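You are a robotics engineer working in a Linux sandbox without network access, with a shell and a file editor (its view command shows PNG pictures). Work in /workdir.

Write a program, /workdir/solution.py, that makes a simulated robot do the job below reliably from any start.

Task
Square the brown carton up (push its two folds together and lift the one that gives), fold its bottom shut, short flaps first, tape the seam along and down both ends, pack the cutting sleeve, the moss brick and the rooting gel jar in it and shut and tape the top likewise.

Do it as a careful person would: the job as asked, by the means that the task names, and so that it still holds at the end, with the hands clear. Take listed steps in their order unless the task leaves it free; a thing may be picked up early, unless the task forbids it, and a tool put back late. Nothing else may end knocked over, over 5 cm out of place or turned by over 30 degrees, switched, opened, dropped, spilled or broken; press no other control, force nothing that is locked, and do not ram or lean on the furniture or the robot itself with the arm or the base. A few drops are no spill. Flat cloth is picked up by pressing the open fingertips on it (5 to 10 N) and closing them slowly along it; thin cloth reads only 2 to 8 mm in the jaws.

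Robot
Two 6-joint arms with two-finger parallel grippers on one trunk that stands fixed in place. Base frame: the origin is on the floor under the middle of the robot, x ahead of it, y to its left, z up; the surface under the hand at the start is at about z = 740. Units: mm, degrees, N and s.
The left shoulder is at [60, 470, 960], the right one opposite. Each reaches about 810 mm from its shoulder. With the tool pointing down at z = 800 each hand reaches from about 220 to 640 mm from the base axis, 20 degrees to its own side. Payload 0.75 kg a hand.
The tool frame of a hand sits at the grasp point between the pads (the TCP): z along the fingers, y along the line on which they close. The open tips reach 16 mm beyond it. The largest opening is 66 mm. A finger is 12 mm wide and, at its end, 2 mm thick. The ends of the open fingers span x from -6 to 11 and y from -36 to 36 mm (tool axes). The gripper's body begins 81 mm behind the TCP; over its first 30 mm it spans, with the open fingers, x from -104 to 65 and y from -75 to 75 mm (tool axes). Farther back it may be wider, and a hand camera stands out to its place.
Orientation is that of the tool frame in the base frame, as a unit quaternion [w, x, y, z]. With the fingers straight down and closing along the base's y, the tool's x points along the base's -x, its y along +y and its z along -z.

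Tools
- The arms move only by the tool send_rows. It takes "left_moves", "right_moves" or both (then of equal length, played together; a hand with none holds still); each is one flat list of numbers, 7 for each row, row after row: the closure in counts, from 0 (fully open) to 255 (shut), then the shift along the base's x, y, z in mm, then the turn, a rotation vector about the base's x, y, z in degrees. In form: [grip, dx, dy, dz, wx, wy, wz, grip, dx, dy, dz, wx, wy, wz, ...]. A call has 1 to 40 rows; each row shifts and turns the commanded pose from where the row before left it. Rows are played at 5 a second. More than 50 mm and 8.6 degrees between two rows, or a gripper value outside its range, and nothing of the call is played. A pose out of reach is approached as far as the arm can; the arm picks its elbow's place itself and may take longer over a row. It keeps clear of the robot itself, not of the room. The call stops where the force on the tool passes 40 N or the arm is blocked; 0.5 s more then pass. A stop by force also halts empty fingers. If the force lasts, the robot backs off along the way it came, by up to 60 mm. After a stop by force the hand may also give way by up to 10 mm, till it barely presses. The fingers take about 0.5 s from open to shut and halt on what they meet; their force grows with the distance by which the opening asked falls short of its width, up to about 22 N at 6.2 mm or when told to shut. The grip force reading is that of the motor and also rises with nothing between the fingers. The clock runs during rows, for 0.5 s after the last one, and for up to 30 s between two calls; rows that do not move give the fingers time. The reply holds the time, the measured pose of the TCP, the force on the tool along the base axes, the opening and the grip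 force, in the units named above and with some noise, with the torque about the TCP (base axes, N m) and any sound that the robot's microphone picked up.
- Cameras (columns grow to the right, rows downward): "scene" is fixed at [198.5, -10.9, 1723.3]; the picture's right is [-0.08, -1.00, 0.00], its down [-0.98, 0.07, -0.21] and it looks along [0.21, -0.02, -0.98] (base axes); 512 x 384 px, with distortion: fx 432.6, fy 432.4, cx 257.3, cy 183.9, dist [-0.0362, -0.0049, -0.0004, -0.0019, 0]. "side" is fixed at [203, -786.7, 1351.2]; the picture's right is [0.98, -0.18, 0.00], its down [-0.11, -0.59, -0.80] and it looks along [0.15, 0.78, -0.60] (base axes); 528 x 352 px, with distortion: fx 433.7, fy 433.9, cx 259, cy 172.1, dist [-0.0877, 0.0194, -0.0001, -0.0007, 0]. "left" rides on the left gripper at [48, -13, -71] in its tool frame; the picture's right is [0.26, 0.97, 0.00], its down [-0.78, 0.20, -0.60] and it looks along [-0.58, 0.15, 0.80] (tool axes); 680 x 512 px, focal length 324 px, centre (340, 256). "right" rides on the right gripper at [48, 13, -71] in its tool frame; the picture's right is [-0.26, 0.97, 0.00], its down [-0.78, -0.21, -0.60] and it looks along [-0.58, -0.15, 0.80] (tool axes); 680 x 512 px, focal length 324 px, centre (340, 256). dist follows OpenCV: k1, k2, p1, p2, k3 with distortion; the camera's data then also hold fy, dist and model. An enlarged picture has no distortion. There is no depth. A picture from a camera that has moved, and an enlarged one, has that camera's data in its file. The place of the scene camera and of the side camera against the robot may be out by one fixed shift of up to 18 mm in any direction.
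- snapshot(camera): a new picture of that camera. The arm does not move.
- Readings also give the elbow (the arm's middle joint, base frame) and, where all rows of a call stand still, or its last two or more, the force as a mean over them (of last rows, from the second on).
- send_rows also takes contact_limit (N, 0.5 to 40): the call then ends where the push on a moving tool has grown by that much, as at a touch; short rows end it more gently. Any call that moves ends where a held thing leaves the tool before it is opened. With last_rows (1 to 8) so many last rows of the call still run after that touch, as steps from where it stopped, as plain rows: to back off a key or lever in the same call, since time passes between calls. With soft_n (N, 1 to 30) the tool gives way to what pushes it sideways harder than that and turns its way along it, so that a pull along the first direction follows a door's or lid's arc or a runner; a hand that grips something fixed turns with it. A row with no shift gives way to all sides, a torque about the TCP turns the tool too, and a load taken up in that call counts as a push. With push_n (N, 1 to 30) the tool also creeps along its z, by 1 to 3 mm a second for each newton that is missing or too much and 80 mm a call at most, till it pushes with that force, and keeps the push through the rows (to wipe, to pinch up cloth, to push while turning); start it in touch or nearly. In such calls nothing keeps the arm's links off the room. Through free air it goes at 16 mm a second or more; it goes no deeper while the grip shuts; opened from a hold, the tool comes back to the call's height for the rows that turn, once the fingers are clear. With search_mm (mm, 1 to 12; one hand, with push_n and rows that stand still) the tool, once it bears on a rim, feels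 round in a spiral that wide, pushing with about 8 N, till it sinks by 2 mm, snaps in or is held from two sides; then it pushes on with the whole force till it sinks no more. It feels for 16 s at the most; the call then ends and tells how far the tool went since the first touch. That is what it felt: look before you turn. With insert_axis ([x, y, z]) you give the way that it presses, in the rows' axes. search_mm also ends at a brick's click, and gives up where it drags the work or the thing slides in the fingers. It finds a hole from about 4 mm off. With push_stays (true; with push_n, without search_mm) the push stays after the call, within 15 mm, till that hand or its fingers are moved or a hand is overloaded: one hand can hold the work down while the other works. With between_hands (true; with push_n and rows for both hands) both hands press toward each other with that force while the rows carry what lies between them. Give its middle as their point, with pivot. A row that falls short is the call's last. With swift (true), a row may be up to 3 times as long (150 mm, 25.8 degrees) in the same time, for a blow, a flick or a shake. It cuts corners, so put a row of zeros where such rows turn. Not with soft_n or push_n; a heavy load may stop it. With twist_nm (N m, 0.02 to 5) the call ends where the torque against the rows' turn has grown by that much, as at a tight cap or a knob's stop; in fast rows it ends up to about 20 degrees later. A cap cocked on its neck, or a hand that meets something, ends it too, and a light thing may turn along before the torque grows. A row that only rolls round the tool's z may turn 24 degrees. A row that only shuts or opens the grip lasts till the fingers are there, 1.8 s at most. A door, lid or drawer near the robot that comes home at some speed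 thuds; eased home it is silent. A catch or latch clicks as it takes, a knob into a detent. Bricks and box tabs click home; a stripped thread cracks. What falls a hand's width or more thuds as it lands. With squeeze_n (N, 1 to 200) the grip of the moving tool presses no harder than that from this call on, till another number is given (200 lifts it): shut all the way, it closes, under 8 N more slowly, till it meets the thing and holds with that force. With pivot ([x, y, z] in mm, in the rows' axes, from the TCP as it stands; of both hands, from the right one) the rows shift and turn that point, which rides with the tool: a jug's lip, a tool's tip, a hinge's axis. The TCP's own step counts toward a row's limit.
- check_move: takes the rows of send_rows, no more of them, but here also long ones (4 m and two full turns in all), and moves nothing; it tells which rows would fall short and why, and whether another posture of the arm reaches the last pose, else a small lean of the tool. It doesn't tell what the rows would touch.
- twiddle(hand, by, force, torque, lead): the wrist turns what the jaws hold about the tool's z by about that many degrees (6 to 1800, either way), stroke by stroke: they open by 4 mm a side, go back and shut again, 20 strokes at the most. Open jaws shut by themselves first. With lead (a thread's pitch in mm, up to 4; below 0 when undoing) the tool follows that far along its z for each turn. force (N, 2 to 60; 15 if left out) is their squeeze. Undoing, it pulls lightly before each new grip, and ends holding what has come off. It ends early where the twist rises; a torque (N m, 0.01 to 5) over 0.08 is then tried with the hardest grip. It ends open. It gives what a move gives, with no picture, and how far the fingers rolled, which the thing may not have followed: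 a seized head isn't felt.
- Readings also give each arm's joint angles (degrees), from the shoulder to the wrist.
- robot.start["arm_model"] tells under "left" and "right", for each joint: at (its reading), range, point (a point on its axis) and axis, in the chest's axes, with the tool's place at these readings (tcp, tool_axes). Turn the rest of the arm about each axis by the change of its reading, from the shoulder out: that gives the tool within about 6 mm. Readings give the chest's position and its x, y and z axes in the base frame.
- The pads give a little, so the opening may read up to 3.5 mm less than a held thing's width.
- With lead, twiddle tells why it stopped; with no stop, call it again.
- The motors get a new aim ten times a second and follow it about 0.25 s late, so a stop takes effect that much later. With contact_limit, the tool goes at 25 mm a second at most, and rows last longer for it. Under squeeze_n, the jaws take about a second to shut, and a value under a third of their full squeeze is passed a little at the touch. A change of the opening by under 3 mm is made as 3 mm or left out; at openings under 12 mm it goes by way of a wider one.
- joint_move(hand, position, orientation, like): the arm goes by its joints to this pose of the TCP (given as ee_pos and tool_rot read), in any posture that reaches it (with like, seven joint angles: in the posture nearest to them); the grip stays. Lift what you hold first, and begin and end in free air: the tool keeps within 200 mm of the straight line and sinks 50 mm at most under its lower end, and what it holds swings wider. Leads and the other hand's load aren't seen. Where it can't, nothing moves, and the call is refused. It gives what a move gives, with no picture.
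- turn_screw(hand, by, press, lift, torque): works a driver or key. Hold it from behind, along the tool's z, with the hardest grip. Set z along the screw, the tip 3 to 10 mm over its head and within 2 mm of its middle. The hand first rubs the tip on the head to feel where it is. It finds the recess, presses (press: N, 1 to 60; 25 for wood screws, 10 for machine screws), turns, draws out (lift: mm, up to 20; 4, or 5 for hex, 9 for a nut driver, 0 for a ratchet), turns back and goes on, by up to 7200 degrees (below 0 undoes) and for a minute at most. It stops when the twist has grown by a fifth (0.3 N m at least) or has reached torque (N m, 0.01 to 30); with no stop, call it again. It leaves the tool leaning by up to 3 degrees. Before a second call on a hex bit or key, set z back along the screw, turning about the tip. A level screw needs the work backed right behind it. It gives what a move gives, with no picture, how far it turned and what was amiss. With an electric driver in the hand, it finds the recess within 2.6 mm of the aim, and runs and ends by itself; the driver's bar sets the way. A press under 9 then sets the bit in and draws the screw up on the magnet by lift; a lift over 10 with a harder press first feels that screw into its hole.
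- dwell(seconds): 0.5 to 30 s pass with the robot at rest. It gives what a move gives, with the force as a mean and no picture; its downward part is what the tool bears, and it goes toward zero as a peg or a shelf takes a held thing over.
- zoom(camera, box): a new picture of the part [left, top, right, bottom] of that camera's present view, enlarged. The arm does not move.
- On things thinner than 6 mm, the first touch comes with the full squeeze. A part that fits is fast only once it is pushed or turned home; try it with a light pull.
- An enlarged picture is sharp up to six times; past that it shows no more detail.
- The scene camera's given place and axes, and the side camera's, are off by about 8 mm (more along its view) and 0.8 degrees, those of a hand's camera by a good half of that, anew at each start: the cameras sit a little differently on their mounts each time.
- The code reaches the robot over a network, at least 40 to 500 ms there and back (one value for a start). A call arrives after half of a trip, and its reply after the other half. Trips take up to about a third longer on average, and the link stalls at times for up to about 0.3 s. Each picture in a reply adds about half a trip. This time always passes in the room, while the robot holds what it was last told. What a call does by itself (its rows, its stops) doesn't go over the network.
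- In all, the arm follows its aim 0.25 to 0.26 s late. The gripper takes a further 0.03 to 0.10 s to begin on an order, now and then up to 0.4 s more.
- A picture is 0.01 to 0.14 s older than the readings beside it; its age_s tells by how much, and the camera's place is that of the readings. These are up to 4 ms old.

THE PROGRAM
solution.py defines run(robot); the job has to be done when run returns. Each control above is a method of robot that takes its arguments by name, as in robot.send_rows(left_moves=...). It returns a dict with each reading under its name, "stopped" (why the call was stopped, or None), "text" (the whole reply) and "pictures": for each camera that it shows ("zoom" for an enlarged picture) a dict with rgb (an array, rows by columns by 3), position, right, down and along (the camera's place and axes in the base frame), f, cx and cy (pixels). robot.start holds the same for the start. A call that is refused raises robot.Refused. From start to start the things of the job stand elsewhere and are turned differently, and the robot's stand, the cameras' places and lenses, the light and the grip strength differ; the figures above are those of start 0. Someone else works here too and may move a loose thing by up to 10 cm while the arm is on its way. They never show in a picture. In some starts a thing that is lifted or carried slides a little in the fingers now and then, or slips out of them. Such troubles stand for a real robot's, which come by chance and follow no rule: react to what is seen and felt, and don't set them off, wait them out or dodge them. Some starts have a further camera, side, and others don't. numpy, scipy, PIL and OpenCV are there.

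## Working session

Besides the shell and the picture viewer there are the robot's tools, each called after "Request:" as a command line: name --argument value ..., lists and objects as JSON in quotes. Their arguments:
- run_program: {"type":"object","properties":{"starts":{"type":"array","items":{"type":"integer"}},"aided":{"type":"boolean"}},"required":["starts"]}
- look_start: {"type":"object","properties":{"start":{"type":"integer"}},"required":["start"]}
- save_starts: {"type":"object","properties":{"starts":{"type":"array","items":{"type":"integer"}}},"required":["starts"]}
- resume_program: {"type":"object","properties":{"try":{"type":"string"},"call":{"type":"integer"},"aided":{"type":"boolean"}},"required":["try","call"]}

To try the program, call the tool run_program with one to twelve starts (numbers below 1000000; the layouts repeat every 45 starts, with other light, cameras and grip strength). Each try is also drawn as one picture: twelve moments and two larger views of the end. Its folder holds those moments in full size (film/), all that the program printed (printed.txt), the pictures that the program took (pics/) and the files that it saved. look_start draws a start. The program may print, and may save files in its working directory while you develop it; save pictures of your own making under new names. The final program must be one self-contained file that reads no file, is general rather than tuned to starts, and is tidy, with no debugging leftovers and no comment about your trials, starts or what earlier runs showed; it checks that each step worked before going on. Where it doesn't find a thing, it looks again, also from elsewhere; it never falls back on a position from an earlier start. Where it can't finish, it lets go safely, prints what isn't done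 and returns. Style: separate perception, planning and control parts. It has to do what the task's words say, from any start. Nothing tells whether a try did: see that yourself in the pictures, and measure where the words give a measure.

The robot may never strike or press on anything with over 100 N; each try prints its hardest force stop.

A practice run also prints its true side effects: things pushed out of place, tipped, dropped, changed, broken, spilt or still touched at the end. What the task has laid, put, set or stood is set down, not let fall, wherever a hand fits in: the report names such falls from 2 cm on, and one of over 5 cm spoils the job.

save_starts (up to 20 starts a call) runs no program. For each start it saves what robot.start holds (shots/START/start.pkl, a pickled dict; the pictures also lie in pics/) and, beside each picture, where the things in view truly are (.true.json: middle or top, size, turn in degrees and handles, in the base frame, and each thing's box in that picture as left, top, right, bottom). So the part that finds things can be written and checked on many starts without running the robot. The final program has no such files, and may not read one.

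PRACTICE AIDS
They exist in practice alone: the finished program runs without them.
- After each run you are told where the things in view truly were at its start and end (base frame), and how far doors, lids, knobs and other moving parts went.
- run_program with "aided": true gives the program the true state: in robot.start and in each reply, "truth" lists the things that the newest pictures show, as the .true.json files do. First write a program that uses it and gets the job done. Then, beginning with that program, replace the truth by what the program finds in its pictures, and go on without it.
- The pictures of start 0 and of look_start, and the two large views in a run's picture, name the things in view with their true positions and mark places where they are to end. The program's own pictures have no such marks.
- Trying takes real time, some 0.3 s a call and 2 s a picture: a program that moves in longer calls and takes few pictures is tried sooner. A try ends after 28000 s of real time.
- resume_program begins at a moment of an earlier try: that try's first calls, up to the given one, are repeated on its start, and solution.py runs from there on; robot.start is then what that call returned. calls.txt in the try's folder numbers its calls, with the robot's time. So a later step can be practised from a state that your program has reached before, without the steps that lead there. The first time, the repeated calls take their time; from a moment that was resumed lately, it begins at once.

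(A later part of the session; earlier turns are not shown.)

```bash
cd /workdir && cat prog/40_view.py prog/42_carton.py prog/44_goods.py
```

```text
# ======================================================================================
# Perception: pictures, and how a model is compared with them
# ======================================================================================

FINGER = np.array([(x, y, 17.5) for x in (-2.5, 9.5) for y in (-0.7, 2)]
                  + [(x, y, -56) for x in (-37, 27.5) for y in (8, 26)])


def table_white(rgb):
    """The log colour of the table top, which is the commonest light grey in a picture."""
    tone = np.log(cv2.blur(rgb, (5, 5))[::4, ::4].reshape(-1, 3) + 4.0)
    u, v, level = chroma(tone)
    grey = (level > np.log(70)) & (np.abs(u) < 0.2) & (np.abs(v) < 0.2) & (u + v < 0.3)
    if grey.sum() < 200:
        return np.full(3, np.nan)
    counts, us, vs = np.histogram2d(u[grey], v[grey], bins=40, range=[[-0.2, 0.2]] * 2)
    i, j = np.unravel_index(cv2.GaussianBlur(counts, (0, 0), 1.2).argmax(), counts.shape)
    return np.median(tone[grey & (np.hypot(u - us[i] - 0.005, v - vs[j] - 0.005) < 0.03)], axis=0)


def chroma(tone):
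    """Red against green, green against blue, and the level, of colours in log units."""
    return tone[..., 0] - tone[..., 1], tone[..., 1] - tone[..., 2], tone[..., 1]


def is_card(tone):
    u, v, level = chroma(tone)
    return (u > 0.08) & (v > 0.09) & (v < 2.4 * u) & (u < 0.55) & (u < 1.25 * v) & (level > -1.7)


def is_warm(tone, low, high, saturation):
    """Whether a colour's hue lies in a range that runs from 0 for red to 1 for yellow."""
    green, blue = np.exp(tone[..., 1] - tone[..., 0]), np.exp(tone[..., 2] - tone[..., 0])
    return (1 - blue > saturation) & (green - blue > low * (1 - blue)) & (green - blue < high * (1 - blue))


def is_red(tone):
    return is_warm(tone, -0.2, 0.3, 0.5)


def is_orange(tone):
    return is_warm(tone, 0.3, 0.66, 0.58)


def is_yellow(tone):
    return is_warm(tone, 0.57, 0.95, 0.17)


def is_green(tone):
    u, v, _ = chroma(tone)
    return (u < -0.06) & (v > 0.2)


def is_grey(tone):
    u, v, level = chroma(tone)
    return (np.hypot(u, v) < 0.13) & (level > -1.2)


class View:
    """One picture of a hand's camera, with the camera's true place."""

    def __init__(self, picture, arm, q, opening, other_arm):
        self.rgb, self.arm, self.q = picture["rgb"], arm, q
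        self.focal, self.centre = picture["f"], vec(picture["cx"], picture["cy"]) - 0.5
        self.size = vec(*self.rgb.shape[1::-1])
        self.image = cv2.GaussianBlur(self.rgb.astype(np.float32), (0, 0), 0.7)
        self.white = table_white(self.rgb)
        self.eye, self.axes = arm.camera(q)
        self.hidden = np.zeros(self.rgb.shape[:2], np.uint8)
        p, R = arm.pose(q)
        bodies = [p + ((FINGER + (0, opening / 2, 0)) * (1, side, 1)) @ R.T for side in (-1, 1)]
        bodies += [centre + 1.2 * radius * RING @ frame(centre - self.eye, self.axes[:, 0]).T
                   for centre, radius in zip(*other_arm) if self.depth(centre) > 2 * radius]
        for body in bodies:
            cv2.fillConvexPoly(self.hidden, cv2.convexHull(self.project(body).round().astype(np.int32)), 1)

    def depth(self, points):
        return (points - self.eye) @ self.axes[:, 2]

    def project(self, points, camera=None):
        eye, axes = camera or (self.eye, self.axes)
        local = (points - eye) @ axes
        return self.centre + self.focal * local[..., :2] / np.maximum(local[..., 2:], 5)

    def ray(self, pixels):
        flat = (pixels - self.centre) / self.focal
        return np.concatenate([flat, np.ones_like(flat[..., :1])], axis=-1) @ self.axes.T

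    def sample(self, pixels):
        return cv2.remap(self.image, pixels.astype(np.float32), None, cv2.INTER_LINEAR,
                         borderMode=cv2.BORDER_REPLICATE)

    def tone(self, colours):
        return np.log(colours + 4) - self.white.astype(np.float32)

    def shows(self, pixels):
        """Whether these pixels lie in the picture and show something else than the robot."""
        inside = ((pixels > 1) & (pixels < self.size - 2)).all(axis=-1)
        column, row = np.moveaxis(np.where(inside[..., None], pixels + 0.5, 0).astype(int), -1, 0)
        return inside & (self.hidden[row, column] == 0)

    def votes(self, belongs, shrink):
        """A smaller map: 1 where the colour belongs to a thing, -1 where not, 0 where unknown."""
        tone = self.tone(self.image)
        fine = np.where(belongs(tone), 1, np.where(tone[..., 1] > -1.5, -1, 0)) * (1 - self.hidden)
        return cv2.resize(fine.astype(np.float32), None, fx=1 / shrink, fy=1 / shrink, interpolation=cv2.INTER_AREA)

    def tally(self, votes, bodies):
        """The sum of the votes that some convex bodies, each given by points, cover."""
        mask = np.zeros(votes.shape, np.uint8)
        for body in bodies:
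            polygon = ((self.project(body) + 0.5) * votes.shape[1] / self.size[0] - 0.5) * 16
            cv2.fillConvexPoly(mask, cv2.convexHull(polygon.astype(np.int32)), 1, shift=4)
        return float(np.vdot(votes, mask))


class Edges(namedtuple("Edges", "panel local pixel normal outer")):
    """Points on the edges of panels, and where they are in one picture."""

    def chosen(self, which, offset=0.0):
        moved = self._replace(pixel=self.pixel + self.normal * np.reshape(offset, (-1, 1)))
        return Edges(*(field[which] for field in moved))

    def misfit(self, boxes, view, camera=None):
        """How far, in pixels across each edge, the model lies from these points."""
        return ((view.project(boxes.points(self.panel, self.local), camera) - self.pixel) * self.normal).sum(1)


def visible_edges(boxes, view, spacing=8.0):
    """The edges of thin panels that a view should show, with normals that point off the panel."""
    panel, local, tangent, outward = [], [], [], []
    for i, (centre, axes, half) in enumerate(boxes):
        facing = np.sign((view.eye - centre) @ axes[:, 2])
        for run, side in itertools.product((0, 1), (-1, 1)):
            count = max(2, int(2 * half[run] / spacing))
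            points = np.full((count, 3), facing)
            points[:, run], points[:, 1 - run] = (np.arange(count) + 0.5) / count * 2 - 1, side
            local.append(points)
            panel += [i] * count
            tangent += [axes[:, run]] * count
            outward += [axes[:, 1 - run] * side] * count
    panel, local, tangent, outward = np.array(panel), np.vstack(local), np.array(tangent), np.array(outward)
    points = boxes.points(panel, local)
    pixel, distance = view.project(points), norm(points - view.eye, axis=1)
    normal = unit(view.project(points + tangent) - pixel)[:, ::-1] * (1, -1)
    width = ((view.project(points + outward) - pixel) * normal).sum(1)
    normal *= np.sign(width)[:, None]

    def gap(probe):
        return (boxes.hits(view.eye, probe) - 1) * distance

    def clear(mm):
        return np.isinf(gap(view.eye + view.ray(pixel + normal * (mm * view.focal / distance)[:, None])))

    seen = view.shows(pixel) & (view.depth(points) > 30) & (np.abs(width) * distance > 0.2 * view.focal)
    seen &= (gap(points - 0.3 * outward) > -0.8) & (gap(points - 5 * outward) > -0.8)
    seen &= np.abs(gap(points + 1.5 * outward)) > 0.4
    return Edges(panel, local, pixel, normal, clear(9) & clear(18)).chosen(seen)


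def profiles(view, edges, offsets):
    """Colours across each edge point, and whether the picture shows them."""
    pixels = edges.pixel[:, None] + edges.normal[:, None] * offsets[:, None]
    along = edges.normal[:, None, ::-1] * (1, -1)
    return sum(view.sample(pixels + along * k) for k in (-1.5, 0, 1.5)) / 3, view.shows(pixels)


def nearest_outline(view, edges, reach):
    """Move outer edge points to the nearest place where card gives way to the table."""
    if not len(edges.panel):
        return edges
    offsets = np.arange(-reach - 6, reach + 7.0)
    colours, shown = profiles(view, edges, offsets)
    tone = view.tone(colours)
    u, v, level = chroma(tone)
    card = is_card(tone) & shown
    grey = ~card & shown & (level > -0.9) & (np.hypot(u, v) < 0.2)

    def at(array, k):
        return array[:, 6 + k:len(offsets) - 6 + k]

    border = at(card, -6) & at(card, -3) & at(card, 0) & ~at(card, 1) & (at(grey, 3) | at(grey, 5) | at(grey, 6))
    nearest = np.where(border, np.abs(offsets[6:-6]), np.inf).argmin(1)
    return edges.chosen(border.any(1) & edges.outer, offsets[6 + nearest] + 0.5)


def contrast(colours):
    """The strength of the change at each place of the profiles, mostly of its hue."""
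    change = (colours[:, 2:] - colours[:, :-2]) / (colours[:, :6].mean((1, 2))[:, None, None] + 10)
    level = change.mean(2)
    return np.pad(np.sqrt(level ** 2 + 4 * ((change - level[..., None]) ** 2).mean(2)), ((0, 0), (1, 1)))


def nearest_edges(view, edges, reach):
    """Move edge points to the first clear step in the picture, coming from their panel."""
    if not len(edges.panel):
        return edges
    offsets = np.arange(-reach - 3, reach + 3.1, 0.5)
    colours, shown = profiles(view, edges, offsets)
    strength = contrast(colours)
    middle = strength[:, 6:-6]
    peak = (middle >= strength[:, 5:-7]) & (middle > strength[:, 7:-5])
    peak &= (middle > 0.035) & (middle > 0.35 * middle.max(1, keepdims=True))
    i, j = np.arange(len(peak)), peak.argmax(1) + 6
    before, top, after = strength[i, j - 1], strength[i, j], strength[i, j + 1]
    offset = offsets[j] + 0.25 * (before - after) / np.minimum(before - 2 * top + after, -1e-9)
    tone = view.tone(colours)
    return edges.chosen(peak.any(1) & shown.all(1) & is_card(tone[i, j - 5]) & (tone[:, -1, 1] > -1.9), offset)


def fit_to_edges(views, scene, x, spread, reaches, prior=None):
    """Refine `x`; `scene(x)` gives the panels and a camera pose (or None) for each view.

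    Also gives, for each view, the share of the model's edge points that the picture bears out.
    """
    prior = x if prior is None else prior
    for reach in reaches:
        boxes, cameras = scene(x)
        for view, camera in zip(views, cameras):
            view.eye, view.axes = camera or (view.eye, view.axes)
        expected = [visible_edges(boxes, view) for view in views]
        search = nearest_outline if reach > 6 else nearest_edges
        found = [search(view, edges, reach) for view, edges in zip(views, expected)]

        def residuals(trial):
            boxes, cameras = scene(trial)
            misfits = [edges.misfit(boxes, view, camera) for edges, view, camera in zip(found, views, cameras)]
            return np.concatenate(misfits) / max(0.5, reach / 5)

        x = robust_fit(residuals, x, prior, spread, rounds=2)
    boxes, cameras = scene(x)
    shares = [(np.abs(edges.misfit(boxes, view, camera)) < 1.3).sum() / max(len(wanted.panel), 1)
              for edges, wanted, view, camera in zip(found, expected, views, cameras)]
    return x, np.array(shares)


# ======================================================================================
# Perception: the carton, and the arms' errors against it
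# ======================================================================================

def silhouette_score(views):
    """A function that tells which share of the card in the views a carton state explains."""
    votes = [view.votes(is_card, 4) for view in views]
    total = sum(np.maximum(vote, 0).sum() for vote in votes) + 1

    def score(carton):
        panels = carton.boxes().corners()
        return sum(view.tally(vote, panels) for view, vote in zip(views, votes)) / total

    return score


def search_carton(views, guess, reach, yaws):
    """The best place for a carton shaped like `guess`, within `reach` of it and turned by `yaws`."""
    score = silhouette_score(views)

    def placed(x):
        return guess.changed(x=x[0], y=x[1], yaw=x[2])

    shifts = np.arange(-(reach // 50), reach // 50 + 1) * 50
    trials = [vec(*guess.place[:2], guess.yaw) + step for step in itertools.product(shifts, shifts, yaws)]
    trials.sort(key=lambda x: -score(placed(x)))
    peaks = [climb(lambda x: score(placed(x)), x, (20, 20, 10)) for x in trials[:3]]
    best, value = max(peaks, key=lambda peak: peak[1])
    return placed(best), value


def fit_carton(views, guess, reach=50, yaws=(-20, 0, 20)):
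    """The state of the carton, starting from a guess at it, and the share of its edges that the views bear out."""
    carton, _ = search_carton(views, guess, reach, yaws)
    score = silhouette_score(views)
    steps = np.r_[6, 6, 0, 3, 0, 0, 8 * carton.lying, [0] * 8]
    state, _ = climb(lambda state: score(Carton(guess.lying, state)), carton.state, steps, 3)
    spread = np.r_[10, 10, 1.5, 5, 0.5, 0.5, 6, [2 if carton.lying else 10] * 4, [2] * 4]
    state, shares = fit_to_edges(views, lambda state: (Carton(guess.lying, state).boxes(), [None] * len(views)),
                                 state, spread, (12, 6, 4, 2.5))
    return Carton(guess.lying, state), shares.mean()


def calibrate(views, carton):
    """Fit both arms' errors and the flat carton's place to the views; tells how well each agrees."""
    arms = {view.arm.hand: view.arm for view in views}

    def split(x):
        return carton.changed(x=x[0], y=x[1], yaw=x[2]), dict(zip(arms, x[3:].reshape(-1, 24)))

    def scene(x):
        flat, errors = split(x)
        return flat.boxes(), [view.arm.camera(view.q, errors[view.arm.hand]) for view in views]

    x = np.concatenate([[*carton.place[:2], carton.yaw], *(arm.errors for arm in arms.values())])
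    prior = np.r_[x[:3], np.zeros(len(x) - 3)]
    spread = np.concatenate([[40, 40, 8], *(Arm.ERROR_SPREAD for _ in arms)])
    x, shares = fit_to_edges(views, scene, x, spread, (50, 35, 20, 10, 5, 3, 2.5), prior)
    carton, errors = split(x)
    for hand, arm in arms.items():
        arm.errors = errors[hand]
    return carton, shares


# ======================================================================================
# Perception: the goods and the tape gun
# ======================================================================================

class Plan:
    """What several views show on a level plane, as a map seen from above."""

    CELL, TURN = 2.0, 6

    def __init__(self, views, middle, reach, screens=None):
        steps = np.arange(-reach, reach + 1, self.CELL)
        self.points = middle + np.stack(np.meshgrid(steps, steps, [0.0], indexing="ij"), axis=-1)[:, :, 0]
        self.tones, self.shown = [], []
        for view in views:
            pixels = view.project(self.points)
            shown = view.shows(pixels) & (unit(view.eye - self.points)[..., 2] > 0.5) & (view.depth(self.points) > 40)
            if screens is not None:
                shown &= (screens.hits(view.eye, self.points.reshape(-1, 3)) > 1).reshape(shown.shape)
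            self.tones.append(view.tone(view.sample(pixels)))
            self.shown.append(cv2.erode(shown.astype(np.uint8), np.ones((3, 3))).astype(np.float32))
        self.count = sum(self.shown)

    def mean(self, maps):
        """The mean over the views that show each cell."""
        return sum(each * shown for each, shown in zip(maps, self.shown)) / np.maximum(self.count, 1)

    def share(self, belongs):
        return self.mean(belongs(tone) for tone in self.tones)

    def edges(self):
        """For each direction, how clearly the colour changes that way: from 0 to 1."""
        tensors = []
        for tone, shown in zip(self.tones, self.shown):
            channels = np.dstack(chroma(tone)) * np.float32((1.5, 1.0, 1.0))
            gx, gy = (cv2.Sobel(channels, cv2.CV_32F, *order, scale=1 / 8) for order in ((0, 1), (1, 0)))
            a, b = (gx * gx - gy * gy).sum(2), 2 * (gx * gy).sum(2)
            power = np.hypot(a, b) + 1e-12
            grain = max(0.008, 5 * np.sqrt(np.median(power[shown > 0]))) if shown.any() else 1.0
            tensors.append((a / power, b / power, np.sqrt(power) / (np.sqrt(power) + grain)))
        return [self.mean(strength * np.maximum(a * np.float32(cosd(2 * angle)) + b * np.float32(sind(2 * angle)), 0) ** 2
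                          for a, b, strength in tensors) for angle in range(0, 180, self.TURN)]

    def cell(self, points):
        return (points[..., :2] - self.points[0, 0, :2]) / self.CELL

    def value(self, array, points):
        """A map's values at some points, interpolated."""
        cells = self.cell(points).reshape(1, -1, 2)[..., ::-1].astype(np.float32)
        return cv2.remap(array, cells, None, cv2.INTER_LINEAR)[0]


def find_bounds(views):
    """Where the free table top ends: at its near and left edge, and at the foot of the leaflet.

    Each bound is a straight border with bare table on one side, given by its middle and the way it faces.
    """
    plan = Plan(views, vec(480, 130, TABLE), 480)
    edges, bare, (x, y, _) = plan.edges(), plan.share(is_grey), np.moveaxis(plan.points, -1, 0)

    def rate(facing, length, allowed):
        normal = heading(facing)[:2]
        inside = np.roll(bare, np.round(normal * 7).astype(int), axis=(0, 1))
        evidence = cv2.dilate(edges[round(facing / Plan.TURN) % len(edges)], np.ones((3, 3))) * inside
        half = int(length / 2 / Plan.CELL)
        line = np.zeros((2 * half + 1,) * 2, np.float32)
        cv2.line(line, *(np.round(half + s * half * normal * (1, -1)).astype(int).tolist() for s in (-1, 1)), 1)
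        score = cv2.filter2D(evidence.astype(np.float32), -1, line / line.sum(), borderType=cv2.BORDER_CONSTANT) * allowed
        return score.max(), Bound(plan.points.reshape(-1, 3)[score.argmax()], facing)

    return [max((rate(facing + turn, length, allowed) for turn in range(-20, 21, 2)), key=lambda found: found[0])
            for facing, length, allowed in ((180, 400, x < 360), (90, 300, y > 280), (0, 420, (x > 520) & (x < 860)))]


def top_outline(size, is_round):
    """The top face of a good: four stretches of outline points with their normals, and points within."""
    if is_round:
        sides = [[(heading(a) * size[0] / 2, a) for a in range(k, k + 90, 12)] for k in range(0, 360, 90)]
    else:
        sides = [[(Rz(90 * k) @ vec(size[k % 2] / 2, t * size[1 - k % 2] / 2, 0), 90 * k)
                  for t in np.linspace(-0.85, 0.85, size[1 - k % 2] // 9)] for k in range(4)]
    return sides, np.array([point * scale for side in sides for point, _ in side[::2] for scale in (0.5, 0.85)])


def find_good(name, size, views, middle, reach, screens=None):
    """The best match for a good lying with `size` near `middle`, which is on its floor, and its score."""
    good = Good(name, size, middle, 0.0)
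    margin = int(norm(size[:2]) / 2 / Plan.CELL) + 2
    plan = Plan(views, good.top, reach + margin * Plan.CELL, screens)
    colour = plan.share({"cutting sleeve": is_grey, "moss brick": is_green}.get(name, is_yellow))
    edges, (sides, within) = plan.edges(), top_outline(size, good.round)
    wide = [cv2.dilate(each, np.ones((2, 2))) for each in edges]

    def rate(read, maps, yaw):
        """`read` gives a map's value at an offset from the good's middle."""
        along = [np.mean([read(maps[round((angle + yaw) / Plan.TURN) % len(maps)], Rz(yaw) @ point)
                          for point, angle in side], axis=0) for side in sides]
        filled = np.mean([read(colour, point) for point in within @ Rz(yaw).T], axis=0)
        return np.prod(np.add(along, 0.02), axis=0) ** 0.25 * np.minimum(filled / 0.6, 1)

    def everywhere(array, offset):
        i, j = margin + np.round(offset[:2] / Plan.CELL).astype(int)
        return array[i:i + len(array) - 2 * margin, j:j + len(array) - 2 * margin]

    yaws = [0] if good.round else range(0, 180, 3)
    scores = np.array([rate(everywhere, wide, yaw) for yaw in yaws])
    k, i, j = np.unravel_index(scores.argmax(), scores.shape)
    best, score = climb(lambda x: rate(lambda array, offset: plan.value(array, x + offset)[0], edges, x[2]),
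                        [*plan.points[i + margin, j + margin, :2], yaws[k]], (1, 1, 0 if good.round else 1), 2)
    return good._replace(place=vec(*best[:2], middle[2]), yaw=best[2]), score


def gun_score(views, shrink):
    """A function that tells how well a pose of the gun explains the views; 1 is perfectly."""
    maps = [(view, view.votes(is_red, shrink), view.votes(lambda tone: is_red(tone) | is_orange(tone), shrink))
            for view in views]
    totals = [(1.0 * (red != 0).astype(np.float32)) for _, red, _ in maps]

    def score(gun, relative=False):
        reds, oranges = [gun.at(body) for body in Gun.RED], [gun.at(body) for body in Gun.ORANGE]
        total = 0.0
        for (view, red, both), known in zip(maps, totals):
            shown = reds[:1 + ((view.eye - gun.at(Gun.HUB)) @ gun.R[:, 2] > 0)]
            total += view.tally(known if relative else red, shown) + view.tally(known if relative else both, reds + oranges)
        return total

    return score


def find_gun(views):
    """The gun lying on its plate anywhere in the views, and how well it matches them."""

    def lying(x):
        """`x` is the place of the hub and the gun's yaw."""
        return Gun(vec(*x[:2], TABLE + Gun.HALF_WIDTH) - Rz(x[2]) @ (Gun.HUB * (1, 1, 0)), Rz(x[2]))

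    trials = []
    for view in views:
        red = (is_red(view.tone(view.image)) & (view.hidden == 0)).astype(np.uint8)
        _, _, stats, centres = cv2.connectedComponentsWithStats(red)
        for i in np.argsort(-stats[1:, cv2.CC_STAT_AREA])[:2] + 1:
            ray = view.ray(centres[i])
            hub = view.eye + ray * (TABLE + 54 - view.eye[2]) / min(ray[2], -0.1)
            trials += [vec(*hub[:2], yaw) for yaw in range(-180, 180, 15)]
    if not trials:
        return None, 0.0
    coarse, fine = gun_score(views, 4), gun_score(views, 2)
    best = max(trials, key=lambda x: coarse(lying(x)))
    best, _ = climb(lambda x: coarse(lying(x)), best, (10, 10, 6), 3)
    best, score = climb(lambda x: fine(lying(x)), best, (2, 2, 1), 3)
    return lying(best), score / max(fine(lying(best), relative=True), 1)
```

```bash
cd /workdir && cat prog/50_motion.py prog/55_plans.py
```

```text
# ======================================================================================
# Planning: free space, ways through it, and places to look from
# ======================================================================================

class Way(namedtuple("Way", "p R grip", defaults=(None, None, None))):
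    """A waypoint of a tool; what is left out stays as it was."""

    def after(self, last):
        return Way(*(old if new is None else new for new, old in zip(self, last)))

    def shifted(self, by):
        return self._replace(p=self.p + by)


def fingertip(point, R, grip=SHUT, finger=0):
    """The waypoint that puts the tips' middle, or the tip on the side `finger`, at `point`."""
    return Way(point - R @ vec(0, finger * opening_of(grip) / 2, TIP), R, grip)


def aim(azimuth, tilt):
    """The tool leaning to point toward `azimuth`, with its body's bulky side that way and its jaws across."""
    return Rz(azimuth) @ Ry(-tilt) @ DOWN


def inward(hand, yaw, tilt):
    """The tool leaning to point toward the other hand, its jaws in the plane of the lean."""
    return Rz(yaw) @ Rx(-tilt * SIDE[hand]) @ DOWN


def opening_of(grip):
    return JAW * (1 - grip / SHUT)


def grip_for(opening):
    return float(np.clip(SHUT * (1 - opening / JAW), OPEN, SHUT))


def joint_tracks(arms, starts, ways, step, turn):
    """Straight lines through each hand's waypoints, in step, as rows of joint angles and grip."""
    last, tracks = dict(starts), {hand: [] for hand in ways}
    for i in range(max(map(len, ways.values()))):
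        ends = {hand: way[min(i, len(way) - 1)].after(last[hand]) for hand, way in ways.items()}
        turns = {hand: rotation_vector(end.R @ last[hand].R.T) for hand, end in ends.items()}
        count = int(max(max(norm(end.p - last[hand].p) / step, norm(turns[hand]) / turn)
                        for hand, end in ends.items()) - 1e-6) + 1
        for hand, end in ends.items():
            p, R, grip = last[hand]
            for share in np.arange(1, count + 1) / count:
                q = arms[hand].joints(p + (end.p - p) * share, rotation(turns[hand] * share) @ R)
                tracks[hand].append(np.r_[q, grip + (end.grip - grip) * share])
        last.update(ends)
    tracks = {hand: np.array(track) for hand, track in tracks.items()}
    for hand, track in tracks.items():
        if np.abs(np.diff(track[:, :6], axis=0)).max(initial=0) > 45:
            raise Unreachable(f"the {hand} wrist would have to swing round")
    return tracks


def reachable(arms, ways):
    """Whether the arms can follow these waypoints."""
    try:
        joint_tracks(arms, {hand: way[0] for hand, way in ways.items()}, ways, 40, 15)
    except Unreachable:
        return False
    return True


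class Room:
    """What the arms keep clear of."""

    def __init__(self):
        self.things = {
            "table": block((-500, -1500, 0), (1500, 1500, TABLE)),
            "trunk": block((-500, -700, 0), (200, 700, 830)) + block((-500, -60, 0), (-120, 60, 1800)),
            "back": block((585, -1500, 0), (1500, 1500, 1010)) + block((640, -1500, 0), (1500, 1500, 1800)),
            "unknown": block((0, -1500, 0), (1500, 1500, TABLE + 70)),
        }

    def furnish(self, foot):
        """Replace the cautious guesses by the leaflet, which leans back from this foot."""
        del self.things["unknown"]
        leaflet = block((0, -225, 0), (200, 225, 340)).placed(foot.middle, Rz(foot.facing) @ Ry(30))
        self.things["back"] = leaflet + block((660, -1500, 1050), (1500, 1500, 1800))
        self.things["clutter"] = block((foot.middle[0] + 40, -1500, 0), (1500, 1500, 830))

    def gauge(self, arm, opening, other_arm=None, ignore=()):
        """A function that gives the arm's clearance in each of some postures."""
        boxes = sum((boxes for name, boxes in self.things.items() if name not in ignore), Boxes())

        def clearance(q):
            centres, radii = arm.balls(np.atleast_2d(q)[:, :6], opening)
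            gap = boxes.distance(centres)
            if other_arm is not None:
                apart = norm(centres[:, :, None] - other_arm[0], axis=3) - other_arm[1]
                gap = np.minimum(gap, apart.min(2) - 15)
            return (gap - radii).min(1)

        return clearance


LEVER = vec(9, 9, 7, 3.5, 3.5, 2)


def stride(a, b):
    """Roughly how far, in mm, the hand's parts move between two postures."""
    return norm((b - a) * LEVER, axis=-1)


def strain(q):
    """By how many degrees in all the joints are nearer to their limits than is comfortable."""
    return np.maximum(0, 15 - np.minimum(q - Arm.LOW, Arm.HIGH - q)).sum()


def joint_line(a, b, step):
    return np.linspace(a, b, int(stride(a, b) / step) + 2)[1:]


def plan_travel(arm, start, goal, clearance, margin=30.0):
    """Postures from `start` to `goal` between which the joints can move straight."""
    ends = [(q, clearance(q)[0] - 3) for q in (start, goal)]

    def free(a, b):
        line = joint_line(a, b, 20)
        needed = np.min([np.full(len(line), margin)] + [gap + 0.08 * stride(q, line) for q, gap in ends], axis=0)
        return (clearance(line) >= needed).all()

    if free(start, goal):
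        return [start, goal]
    random = np.random.default_rng(0)
    trees = [[[start]], [[goal]]]
    for attempt in range(600):
        tree, other = trees[attempt % 2], trees[1 - attempt % 2]
        aim = start + (goal - start) * random.random() + random.normal(size=6) * vec(20, 20, 20, 30, 25, 30)
        branch = min(tree, key=lambda path: stride(path[-1], aim))
        reach = min(1.0, random.uniform(60, 350) / stride(branch[-1], aim))
        node = np.clip(branch[-1] + (aim - branch[-1]) * reach, arm.LOW, arm.HIGH)
        if not free(branch[-1], node):
            continue
        tree.append(branch + [node])
        link = min(other, key=lambda path: stride(path[-1], node))
        if free(node, link[-1]):
            path = tree[-1] + link[::-1]
            return shortened(path[::-1] if attempt % 2 else path, free)
    raise Unreachable(f"no free way for the {arm.hand} arm")


def shortened(path, free):
    short, i = [path[0]], 0
    while i < len(path) - 1:
        i = next(j for j in range(len(path) - 1, i, -1) if j == i + 1 or free(path[i], path[j]))
        short.append(path[i])
    return short


def rest_posture(arm):
    return arm.joints(vec(330, SIDE[arm.hand] * 430, 1090), DOWN)


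def posture_looking(arm, target, offset, roll, spot=(0.0, -0.4)):
    """The posture with the camera at `target + offset` that shows the target at a picture spot."""
    eye, axes = arm.mount()
    sight = unit(-offset)
    R = frame(sight, [-1, 0, 0]) @ Rz(roll) @ frame(axes @ vec(*spot, 1), [1, 0, 0]).T
    return arm.joints(target + offset - R @ eye, R)


def plan_look(arm, clearance, target, azimuth, elevation, distance):
    """A roomy posture from which the camera sees `target` from about the given side."""
    rest, options = rest_posture(arm), []
    for da, de, scale, roll in itertools.product((0, -20, 20), (0, -10, 10), (1, 0.85, 1.15), range(-120, 121, 30)):
        try:
            q = posture_looking(arm, target, heading(azimuth + da, elevation + de) * distance * scale, roll)
        except Unreachable:
            continue
        options.append((abs(da) + 2 * abs(de) + 120 * abs(scale - 1) + 0.15 * np.abs(q - rest)[3:].sum() + strain(q), q))
    for _, q in sorted(options, key=lambda option: option[0]):
        if clearance(q)[0] > 35:
            return q
    raise Unreachable(f"the {arm.hand} camera finds no place to look from")


def plan_calibration(arm, clearance, target, start, count=14):
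    """Postures that look at `target` and differ in every joint, in a short order of visit."""
    random, options = np.random.default_rng(1), []
    for _ in range(4000):
        offset = heading(random.uniform(0, 360), random.uniform(35, 88)) * random.uniform(270, 430)
        try:
            q = posture_looking(arm, target, offset, random.uniform(-130, 130), random.uniform((-0.3, -0.5), (0.3, -0.2)))
        except Unreachable:
            continue
        if (np.minimum(q - arm.LOW, arm.HIGH - q) > 8).all() and abs(q[3]) < 130 and clearance(q)[0] > 55:
            options.append(q)
        if len(options) >= 150:
            break
    chosen, scale = [start], np.std(options, axis=0)
    for _ in range(count):
        chosen.append(max(options, key=lambda q: norm((q - chosen) / scale, axis=1).min()))
    for i in range(1, count):
        chosen[i:] = sorted(chosen[i:], key=lambda q: stride(q, chosen[i - 1]))
    return chosen[1:]


# ======================================================================================
# Planning: where to work, and the waypoints of each operation
# ======================================================================================

def plan_site(near):
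    """Where the carton is to stand: between the hands, and well on the table."""
    site = vec(370, -15, TABLE)
    return site + vec(np.clip(100 - near.room(site), 0, 35), 0, 0)


def footprint(good):
    return good.boxes().corners()[0]


def in_the_way(good, site):
    return footprint(good)[:, 1].min() < site[1] + 200


class Grip(namedtuple("Grip", "tilt depth offset lean", defaults=(0, 0))):
    """A hold on a good, with the tips `depth` under its top and `offset` from its middle.

    The tool tilts along the good's length and, where the reach calls for it, leans across it.
    """

    def on(self, good, lift=0.0):
        point = good.top + heading(good.yaw) * self.offset + up(lift - self.depth)
        return fingertip(point, Rz(good.yaw) @ Rx(self.lean) @ aim(0, self.tilt), grip_for(good.size[1] + 18))

    def hover(self, good):
        way = self.on(good)
        return way.shifted(-way.R[:, 2] * 110)


def guises(good):
    """The same good, given with each yaw that its shape allows."""
    yaws = range(-180, 91, 30) if good.round else [wrap(good.yaw + turn + 50) - 50 for turn in (0, 180)]
    return [good._replace(yaw=yaw) for yaw in yaws]


def swing(grip, good, goal, lift):
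    """The waypoints that carry a good over to lie above its goal."""
    return [grip.on(good._replace(place=good.place + share * (goal.place - good.place),
                                  yaw=good.yaw + share * (goal.yaw - good.yaw)), lift)._replace(grip=SHUT)
            for share in np.linspace(0, 1, 6)]


def plan_pick(arm, clearance, good, grips, onward):
    """The grip, and the good's guise for it, with the most room and the least strain.

    `onward(grip, good)` gives the waypoints that have to be reachable afterwards.
    """
    options = []
    for (rank, grip), guise in itertools.product(enumerate(grips), guises(good)):
        way = [grip.hover(guise), grip.on(guise, grip.depth + 12), grip.on(guise)]
        if reachable({arm.hand: arm}, {arm.hand: way + onward(grip, guise)}):
            q = arm.joints(way[-1].p, way[-1].R)
            options.append((5 * rank + 0.1 * abs(guise.yaw + 50) + 8 * max(0, 8 - clearance(q)[0]) + strain(q), grip, guise))
    if not options:
        raise Unreachable(f"the {good.name} lies out of reach")
    return min(options, key=lambda option: option[0])[1:]


def plan_parking(good, others, site, bounds):
    """The nearest free place for a good, out of the way, with room for the fingers at its sides."""
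    solid = sum((other.boxes() for other in others), Boxes())
    outline = np.array([(x, y, 0) for x in np.linspace(-1, 1, 7) for y in np.linspace(-1, 1, 5)])
    options = []
    for x, y, yaw in itertools.product(range(270, 600, 10), range(190, 330, 10), (0, 90)):
        spot = good._replace(place=vec(x, y, TABLE), yaw=-yaw)
        points = spot.place + up(10) + outline * spot.size / 2 @ Rz(spot.yaw).T
        fingers = spot.place + up(10) + np.outer((-45, 45), Rz(spot.yaw)[:, 1])
        if not in_the_way(spot, site) and min(bound.room(points).min() for bound in bounds) > 10:
            gap = solid.distance(np.vstack([points, fingers])).min()
            options.append((abs(x - 560) + 4 * abs(y - site[1] - 270) + 30 * max(0, 20 - gap), gap, spot))
    _, gap, spot = min(options, key=lambda option: option[0], default=(0, 0, None))
    if gap < 8:
        raise GiveUp(f"there is no place to put the {good.name} aside")
    return spot


def plan_slide(carton, goal, press=11.0):
    """Press on the flat carton, and slide it to lie like `goal`."""

    def pin(flat, height):
        return fingertip(flat.centre * (1, 1, 0) + up(TABLE + 9 + height), Rz(flat.yaw + 90) @ DOWN, OPEN)

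    between = [Carton(True, carton.state + share * (goal.state - carton.state)) for share in np.linspace(0, 1, 6)]
    return {"right": [pin(carton, 40), *(pin(flat, -press) for flat in between), pin(goal, 40)]}


class Erection:
    """Squaring the flat carton: the left hand stops the left fold, the right one pushes and lifts the other."""

    def __init__(self, carton):
        self.yaw, self.axes = carton.yaw + 90, Rz(carton.yaw + 90)
        self.stop, self.hinge = carton.folds()[:2]

    def fold(self, angle):
        """Where the right fold is when the walls have opened by `angle`."""
        return self.hinge + self.axes @ vec(0, -cosd(angle), sind(angle)) * Carton.SHORT

    def angle(self, tip):
        _, y, z = (tip - self.hinge) @ self.axes
        return atand(z, -y)

    def left(self, out, height, tilt=25):
        R = aim(self.yaw + 90, -tilt)
        return fingertip(self.stop + self.axes @ vec(0, out + 7, height - Carton.CARD), R, OPEN)

    def right(self, point, tilt=25):
        return fingertip(point, inward("right", self.yaw, tilt), OPEN, -1)

    def near_fold(self, out, height):
        return self.right(self.fold(2) * (1, 1, 0) + self.axes @ vec(0, -out, TABLE + height))

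    def pushing(self, angle, push):
        fold = self.fold(angle)
        return self.right(fold + unit(self.stop - fold) * push + self.axes @ vec(0, -4, 2))

    def bearing(self, angle, height):
        """Both right fingertips on the upper corner."""
        return self.right(self.fold(angle) + self.axes @ vec(0, 2, height), 0)

    def ways(self):
        return {"left": [self.left(10, 60), self.left(3, -10), self.left(3, -6, 38)],
                "right": [self.near_fold(10, 60), self.pushing(45, 20), self.pushing(90, 18), self.bearing(133, -8)]}


def wall_pinch(carton, back=0.0):
    """The right hand's grip on the long wall numbered 2, through its upper flap."""
    middle = carton.centre + carton.R @ (carton.slant / 2 + vec(35, Carton.CARD / 2, Carton.RIM + 6 + back))
    return Way(middle, carton.R @ frame([0, 0, -1], [1, 0, 0]))


def plan_stand_up(carton, goal):
    """The ways to the grip, with the carton through the air, and away from it."""
    start, end = wall_pinch(carton), wall_pinch(goal.changed(shear=carton.shear))
    corners = (carton.boxes().corners().reshape(-1, 3) - start.p) @ start.R
    turn, carry = rotation_vector(end.R @ start.R.T), []
    for share in np.linspace(0, 1, 11):
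        p, R = start.p + share * (end.p - start.p), rotation(share * turn) @ start.R
        carry.append(Way(p + up(max(0, TABLE + 25 - (p + corners @ R.T)[:, 2].min())), R))
    ready = wall_pinch(carton, 100)._replace(grip=OPEN)
    return [ready, start], carry + [end.shifted(-up(2))], [end.shifted(up(45)), end.shifted(up(100) - vec(10, 40, 0))]
```

```bash
cd /workdir && cat prog/60_rig.py prog/70_job.py
```

```text
# ======================================================================================
# Control
# ======================================================================================

class Drive:
    """Turns wanted joint angles into rows, allowing for the soft joints' sag and friction."""

    SAG = vec(0, 1.6, 0.6, 1.7, 1.0, 0)
    FRICTION = vec(0.14, 0.38, 0.34, 0.16, 0.21, 0.19)

    def __init__(self, arm, q):
        self.arm, self.goal, self.grip = arm, q, OPEN
        self.drift = np.zeros(6)
        self.told = arm.nominal(q - self.SAG * arm.levers(q))

    def step(self, q):
        """The shift and turn to command so that the arm comes to rest at `q`."""
        self.drift = np.clip(self.drift + (q - self.goal) / 0.15, -1, 1)
        levers = self.arm.levers(q)
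        friction = self.FRICTION + vec(0, 0.71 * abs(levers[1]), 0, 0, 0, 0)
        p, R = self.arm.nominal(q - self.SAG * levers + friction * self.drift)
        row = np.r_[p - self.told[0], rotation_vector(R @ self.told[1].T)]
        self.goal, self.told = q, (p, R)
        return row

    def lag(self, q):
        """The shift and turn by which the tool, at readings `q`, is off its goal."""
        (p, R), (goal_p, goal_R) = self.arm.nominal(q), self.arm.nominal(self.goal)
        return p - goal_p, rotation_vector(R @ goal_R.T)

    def allow_for(self, q):
        """Take the present lag for an error of the command, to be made up by the next step."""
        shift, turn = self.lag(q)
        self.told = self.told[0] + shift, rotation(turn) @ self.told[1]
        self.drift = np.clip(self.drift + (self.goal - q) / 0.15, -1, 1)


class Rig:
    """Both arms with their grippers and cameras. All poses are true ones."""

    def __init__(self, robot):
        self.robot, self.reply = robot, robot.start
        self.arms = {hand: Arm(hand, robot.start) for hand in HANDS}
        self.drives = {hand: Drive(arm, self.q(hand)) for hand, arm in self.arms.items()}
        self.whites = {hand: [] for hand in HANDS}
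        self.room = Room()
        self.heard = []

    def q(self, hand):
        return self.arms[hand].reading(self.reply)

    def opening(self, hand):
        return self.reply[hand + "_gripper_width"]

    def pose(self, hand):
        return self.arms[hand].pose(self.q(hand))

    def goal(self, hand):
        return Way(*self.arms[hand].pose(self.drives[hand].goal), self.drives[hand].grip)

    def lag(self, hand):
        """How far the tool stands off where it was sent; it grows with the push against it."""
        return self.pose(hand)[0] - self.goal(hand).p

    def balls(self, hand):
        centres, radii = self.arms[hand].balls(self.q(hand)[None], self.opening(hand))
        return centres[0], radii

    def gauge(self, hand, grip=None, ignore=(), alone=False):
        opening = self.opening(hand) if grip is None else opening_of(grip)
        return self.room.gauge(self.arms[hand], opening, None if alone else self.balls(OTHER[hand]), ignore)

    def play(self, tracks, hold=0, **options):
        """Send rows of joint angles and grip; raises Stopped if the robot ends them early."""
        rows = {hand: [] for hand in tracks}
        trail = {hand: [self.drives[hand].told] for hand in tracks}
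        for points in zip(*tracks.values()):
            steps = [self.drives[hand].step(point[:6]) for hand, point in zip(tracks, points)]
            parts = int(max(max(norm(step[:3]) / 48, norm(step[3:]) / 8.4) for step in steps)) + 1
            for hand, point, step in zip(tracks, points, steps):
                self.drives[hand].grip = float(np.clip(point[6], OPEN, SHUT))
                rows[hand] += [[self.drives[hand].grip, *(step / parts).tolist()]] * parts
                trail[hand] += [self.drives[hand].told] * parts
        for hand in tracks:
            rows[hand] += [[self.drives[hand].grip] + [0.0] * 6] * hold
        for first in range(0, len(rows[hand]), 40):
            moves = {hand + "_moves": sum(rows[hand][first:first + 40], []) for hand in tracks}
            self.reply = self.robot.send_rows(**moves, **options)
            self.heard += re.findall(r"rip|snap|thud", " ".join(re.findall(r"heard.*", self.reply["text"])))
            if self.reply["stopped"]:
                self.resume_after_stop(trail, rows, first)
                raise Stopped(self.reply["stopped"])

    def resume_after_stop(self, trail, rows, first):
        """Work out what the arms have been left told."""
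        named = re.search(r"row (\d+)", self.reply["stopped"])
        for hand in trail:
            drive, q = self.drives[hand], self.q(hand)
            last = min(first + (int(named.group(1)) if named else 40), len(rows[hand]))
            drive.goal, drive.told, drive.grip = q, drive.arm.nominal(q), rows[hand][max(last, 1) - 1][0]
            passed = trail[hand][max(0, last - 7):last + 1]
            if "row's line" in self.reply["stopped"] and len(passed) > 1:
                line = [(p + (p1 - p) * t, rotation(rotation_vector(R1 @ R.T) * t) @ R)
                        for (p, R), (p1, R1) in zip(passed, passed[1:]) for t in np.linspace(0, 1, 11)]
                here = drive.told
                drive.told = min(line, key=lambda on: norm(on[0] - here[0]) + norm(rotation_vector(on[1] @ here[1].T)))

    def move(self, ways, step=25.0, turn=6.0, **options):
        """Move the hands named in `ways` together, in straight lines through their waypoints."""
        self.play(joint_tracks(self.arms, {hand: self.goal(hand) for hand in ways}, ways, step, turn), **options)

    def go(self, hand, *way, **options):
        self.move({hand: way}, **options)

    def shift(self, hand, by, **options):
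        self.go(hand, self.goal(hand).shifted(by), **options)

    def set_grip(self, hand, grip, hold=3, **options):
        self.play({hand: [np.r_[self.drives[hand].goal, grip]]}, hold, **options)

    def settle(self, *hands):
        """Make up for what the hands, in free air, have fallen short."""
        for _ in range(3):
            lags = {hand: self.drives[hand].lag(self.q(hand)) for hand in hands}
            off = [hand for hand, (shift, turn) in lags.items() if norm(shift) > 1.2 or norm(turn) > 0.7]
            if not off:
                return
            for hand in off:
                self.drives[hand].allow_for(self.q(hand))
            self.play({hand: [np.r_[self.drives[hand].goal, self.drives[hand].grip]] for hand in off})

    def travel(self, hand, goal, grip=None, ignore=()):
        """Take one hand to a posture or a waypoint by a way that touches nothing."""
        arm, drive = self.arms[hand], self.drives[hand]
        if isinstance(goal, Way):
            goal, grip = arm.joints(goal.p, goal.R), goal.grip
        grip = drive.grip if grip is None else grip
        path = plan_travel(arm, drive.goal, goal, self.gauge(hand, min(grip, drive.grip), ignore))
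        track = [np.vstack([joint_line(a, b, 40), b]) for a, b in zip(path, path[1:])]
        self.play({hand: [np.r_[q, grip] for q in np.vstack(track)]})

    def approach(self, ways):
        """Bring the hands to their first waypoints, having made sure that they can follow the others."""
        if not reachable(self.arms, ways):
            raise Unreachable("the arms cannot follow the plan")
        for hand, way in ways.items():
            self.travel(hand, way[0])
        self.settle(*ways)

    def rest(self, *hands):
        for hand in hands or HANDS:
            if stride(self.drives[hand].goal, rest_posture(self.arms[hand])) > 40 or self.drives[hand].grip != OPEN:
                self.travel(hand, rest_posture(self.arms[hand]), OPEN)

    def view(self, hand):
        picture = self.robot.snapshot(camera=hand)["pictures"][hand]
        view = View(picture, self.arms[hand], self.q(hand), self.opening(hand), self.balls(OTHER[hand]))
        if np.isfinite(view.white).all() and "unknown" in self.room.things:
            self.whites[hand].append(view.white)
        view.white = self.white(hand)
        return view

    def white(self, hand):
        return np.median(self.whites[hand] or [np.log([190.0] * 3)], axis=0)

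    def look(self, hand, target, azimuth, elevation, distance):
        """A view of `target` from about the given side."""
        clearance = self.gauge(hand, OPEN)
        self.travel(hand, plan_look(self.arms[hand], clearance, target, azimuth, elevation, distance), OPEN)
        return self.view(hand)


# ======================================================================================
# The job
# ======================================================================================

class Job:
    def __init__(self, robot):
        self.rig = Rig(robot)
        self.carton = self.gun = self.bounds = self.site = None
        self.goods = {}

    # ---- finding things

    def calibrate(self):
        """Find the flat carton, and both arms' errors against it."""
        rig = self.rig
        rig.rest()
        for _ in range(3):
            views = []
            for hand in HANDS:
                views.append(rig.look(hand, vec(420, SIDE[hand] * 60 - 120, TABLE), SIDE[hand] * 110, 75, 480))
                rig.rest(hand)
            carton, _ = search_carton(views, Carton.flat(420, -150, -90), 200, (-40, -20, 0, 20, 40))
            for hand, arm in rig.arms.items():
                for q in plan_calibration(arm, rig.gauge(hand), carton.centre, rig.q(hand)):
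                    rig.travel(hand, q)
                    views.append(rig.view(hand))
                rig.rest(hand)
            for view in views:
                view.white = rig.white(view.arm.hand)
            carton, shares = calibrate(views, carton)
            if np.median(shares) > 0.6:
                return self.note(carton)
        raise GiveUp("the flat carton is not to be seen")

    def note(self, thing):
        """Take a thing to be where it was last seen or put."""
        if isinstance(thing, Good):
            self.goods[thing.name], name = thing, thing.name
        else:
            name = type(thing).__name__.lower()
            setattr(self, name, thing)
        self.rig.room.things[name] = thing.boxes()
        return thing

    def sweep(self, turn=0):
        """Views of all the table's left part."""
        looks = ((360, 60, 100, 65), (520, 60, 140, 65), (520, 220, 180, 70), (360, 220, 60, 75), (440, 130, 190, 55), (400, 380, 180, 80))
        return [self.rig.look("left", vec(x, y, TABLE), azimuth + turn, elevation, 430) for x, y, azimuth, elevation in looks]

    def survey(self):
        self.goods = {}
        self.note(self.carton)
        views = []
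        for turn in (0, 25, -25):
            views += self.sweep(turn)
            goods = [find_good(name, size, views, vec(440, 130, TABLE), 240) for name, size in Good.SIZES.items()]
            bounds = find_bounds(views)
            print([(g.place, g.yaw, round(float(s), 2)) for g, s in goods], bounds)
            if min(score for _, score in goods) > 0.4 and min(score for score, _ in bounds[1:]) > 0.25:
                break
        else:
            raise GiveUp("the goods are not all to be seen")
        self.bounds = [bound for _, bound in bounds]
        self.site = plan_site(self.bounds[0])
        for good, _ in goods:
            self.note(good)
        self.rig.rest()
        self.seek_gun()
        self.rig.room.furnish(self.bounds[2])

    def seek_gun(self):
        for sides in (((180, 80), (120, 65)), ((90, 70), (210, 65)), ((150, 55), (60, 80))):
            gun, score = find_gun([self.rig.look("right", vec(430, -570, TABLE), *side, 460) for side in sides])
            if score > 0.45:
                return self.note(gun)
        raise GiveUp("the tape gun is not to be seen")

    def seek_good(self, name):
        good = self.goods[name]
        views = [self.rig.look("left", good.top, azimuth, 70, 400) for azimuth in (100, 170)]
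        for turn in (0, 25, -25):
            found, score = find_good(name, Good.SIZES[name], views, good.place * (1, 1, 0) + up(TABLE), 200, self.carton.boxes())
            if score > 0.4:
                return self.note(found)
            views += self.sweep(turn)
        raise GiveUp(f"the {name} is not to be seen")

    def observe(self, guess):
        """Look at the carton from both sides; `guess` is how it should be by now."""
        rig = self.rig
        self.note(guess)
        views = [rig.look(hand, guess.centre, SIDE[hand] * 125, 55, 420) for hand in HANDS]
        carton, share = fit_carton(views, guess)
        carton = judge(self, views, guess, carton, share)
        return self.note(carton)

    # ---- the goods

    def pick(self, name, grips, onward):
        """Grip a good with the left hand, after a last look at it; gives the grip and the good."""
        rig = self.rig
        for _ in range(5):
            clearance = rig.gauge("left", grip_for(self.goods[name].size[1] + 18), ignore=[name], alone=True)
            grip, good = plan_pick(rig.arms["left"], clearance, self.goods[name], grips, onward)
            rig.approach({"left": [grip.hover(good)]})
            seen, score = find_good(name, good.size, [rig.view("left")], good.place, 20)
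            turn = 0 if good.round else wrap(seen.yaw - good.yaw, 180)
            print(name, grip, good.yaw, seen.place - good.place, turn, round(float(score), 2))
            if score < 0.3 or norm(seen.place - good.place) > 12 or abs(turn) > 10:
                self.seek_good(name)
                continue
            good = self.note(seen._replace(yaw=good.yaw + turn))
            for lift in (grip.depth + 12, 0):
                rig.go("left", grip.on(good, lift), step=15)
                rig.settle("left")
            rig.set_grip("left", SHUT, hold=6, squeeze_n=8)
            lags(rig, "gripped")
            if abs(rig.opening("left") - good.size[1] + 1) < 5:
                del rig.room.things[name]
                return grip, good
            rig.set_grip("left", OPEN)
            rig.shift("left", up(80))
            self.seek_good(name)
        raise GiveUp(f"the {name} cannot be gripped")

    def park(self):
        """Put the goods aside that lie where the carton is to be worked on."""
        rig = self.rig
        grips = [Grip(tilt, 20, offset, lean) for offset, lean in ((0, 0), (-20, 0), (-20, 10), (-30, 18)) for tilt in (15, 25, 35)]
        for name in Good.SIZES:
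            if in_the_way(self.goods[name], self.site):
                others = [good for good in self.goods.values() if good.name != name]
                spot = plan_parking(self.goods[name], others, self.site, self.bounds)
                grip, good = self.pick(name, grips, lambda grip, good: swing(grip, good, spot, 45) + [grip.on(spot)])
                rig.go("left", *swing(grip, good, spot, 45), grip.on(spot, 10)._replace(grip=SHUT))
                rig.settle("left")
                rig.shift("left", -up(11), step=5)
                rig.set_grip("left", grip.on(spot).grip)
                rig.go("left", grip.on(spot, 40), grip.hover(spot))
                self.note(spot)
                peek(f"parked {name} {spot.place} {spot.yaw}")
        rig.rest()

    # ---- the carton

    def perform(self, ways, **options):
        """Carry out a plan whose first waypoints lie in free air."""
        self.rig.approach(ways)
        self.rig.move({hand: way[1:] for hand, way in ways.items()}, **options)

    def place_flat(self):
        """Slide the flat carton to where both hands reach its folds."""
        goal = Carton.flat(400, self.site[1] - 97, -94)
        for _ in range(3):
            if norm(self.carton.place - goal.place) < 25 and abs(self.carton.yaw - goal.yaw) < 8:
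                return
            self.perform(plan_slide(self.carton, goal), step=12)
            self.observe(goal)

    def square(self):
        rig, plan = self.rig, Erection(self.carton)
        rig.approach(plan.ways())
        rig.move({"left": [plan.left(10, 15)], "right": [plan.near_fold(8, 20)]})
        rig.settle(*HANDS)
        rig.move({"left": [plan.left(7, -10), plan.left(3, -10)], "right": [plan.near_fold(8, 6), plan.near_fold(-12, 6)]}, step=5)
        lags(rig, "touch")
        rig.go("right", plan.near_fold(-14, 36), step=8)
        peek("lifted")
        for push in (20, 26):
            rig.go("right", plan.near_fold(-push, 36), step=4)
            lags(rig, "push"); peek()
        for angle, push, tilt in ((15, 24, 25), (22, 25, 25), (30, 25, 25), (40, 22, 25), (55, 20, 30), (70, 18, 38), (80, 18, 38), (90, 18, 38)):
            rig.move({"left": [plan.left(3, -8, tilt)], "right": [plan.pushing(angle, push)]}, step=8)
            lags(rig, angle)
        peek("up")
        rig.go("left", plan.left(8, 20, 38), plan.left(70, 110, 38))
        rig.rest("left")
        rig.go("right", *(plan.bearing(angle, -12) for angle in (92, 100, 110, 120, 130, 136)), step=8, turn=3, hold=50)
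        lags(rig, "over"); peek()
        rig.go("right", *(plan.bearing(angle, 0) for angle in (125, 110, 95, 80)), plan.bearing(78, 70), step=10)
        self.observe(self.carton.changed(shear=82))

    def stand_up(self):
        rig = self.rig
        for y in range(-30, -140, -10):
            goal = Carton.standing(self.site[0], y, -90)
            reach, carry, leave = plan_stand_up(self.carton, goal)
            if reachable(rig.arms, {"right": reach + carry + leave}):
                break
        rig.rest("left")
        self.perform({"right": reach}, step=15)
        rig.settle("right")
        rig.set_grip("right", SHUT, squeeze_n=200)
        lags(rig, "pinched")
        rig.go("right", *carry[:-1], step=20)
        rig.settle("right")
        rig.go("right", carry[-1], step=6)
        rig.set_grip("right", OPEN)
        rig.go("right", *leave)
        self.observe(goal)

    STEPS = ("calibrate", "survey", "park", "place_flat", "square", "stand_up")
```

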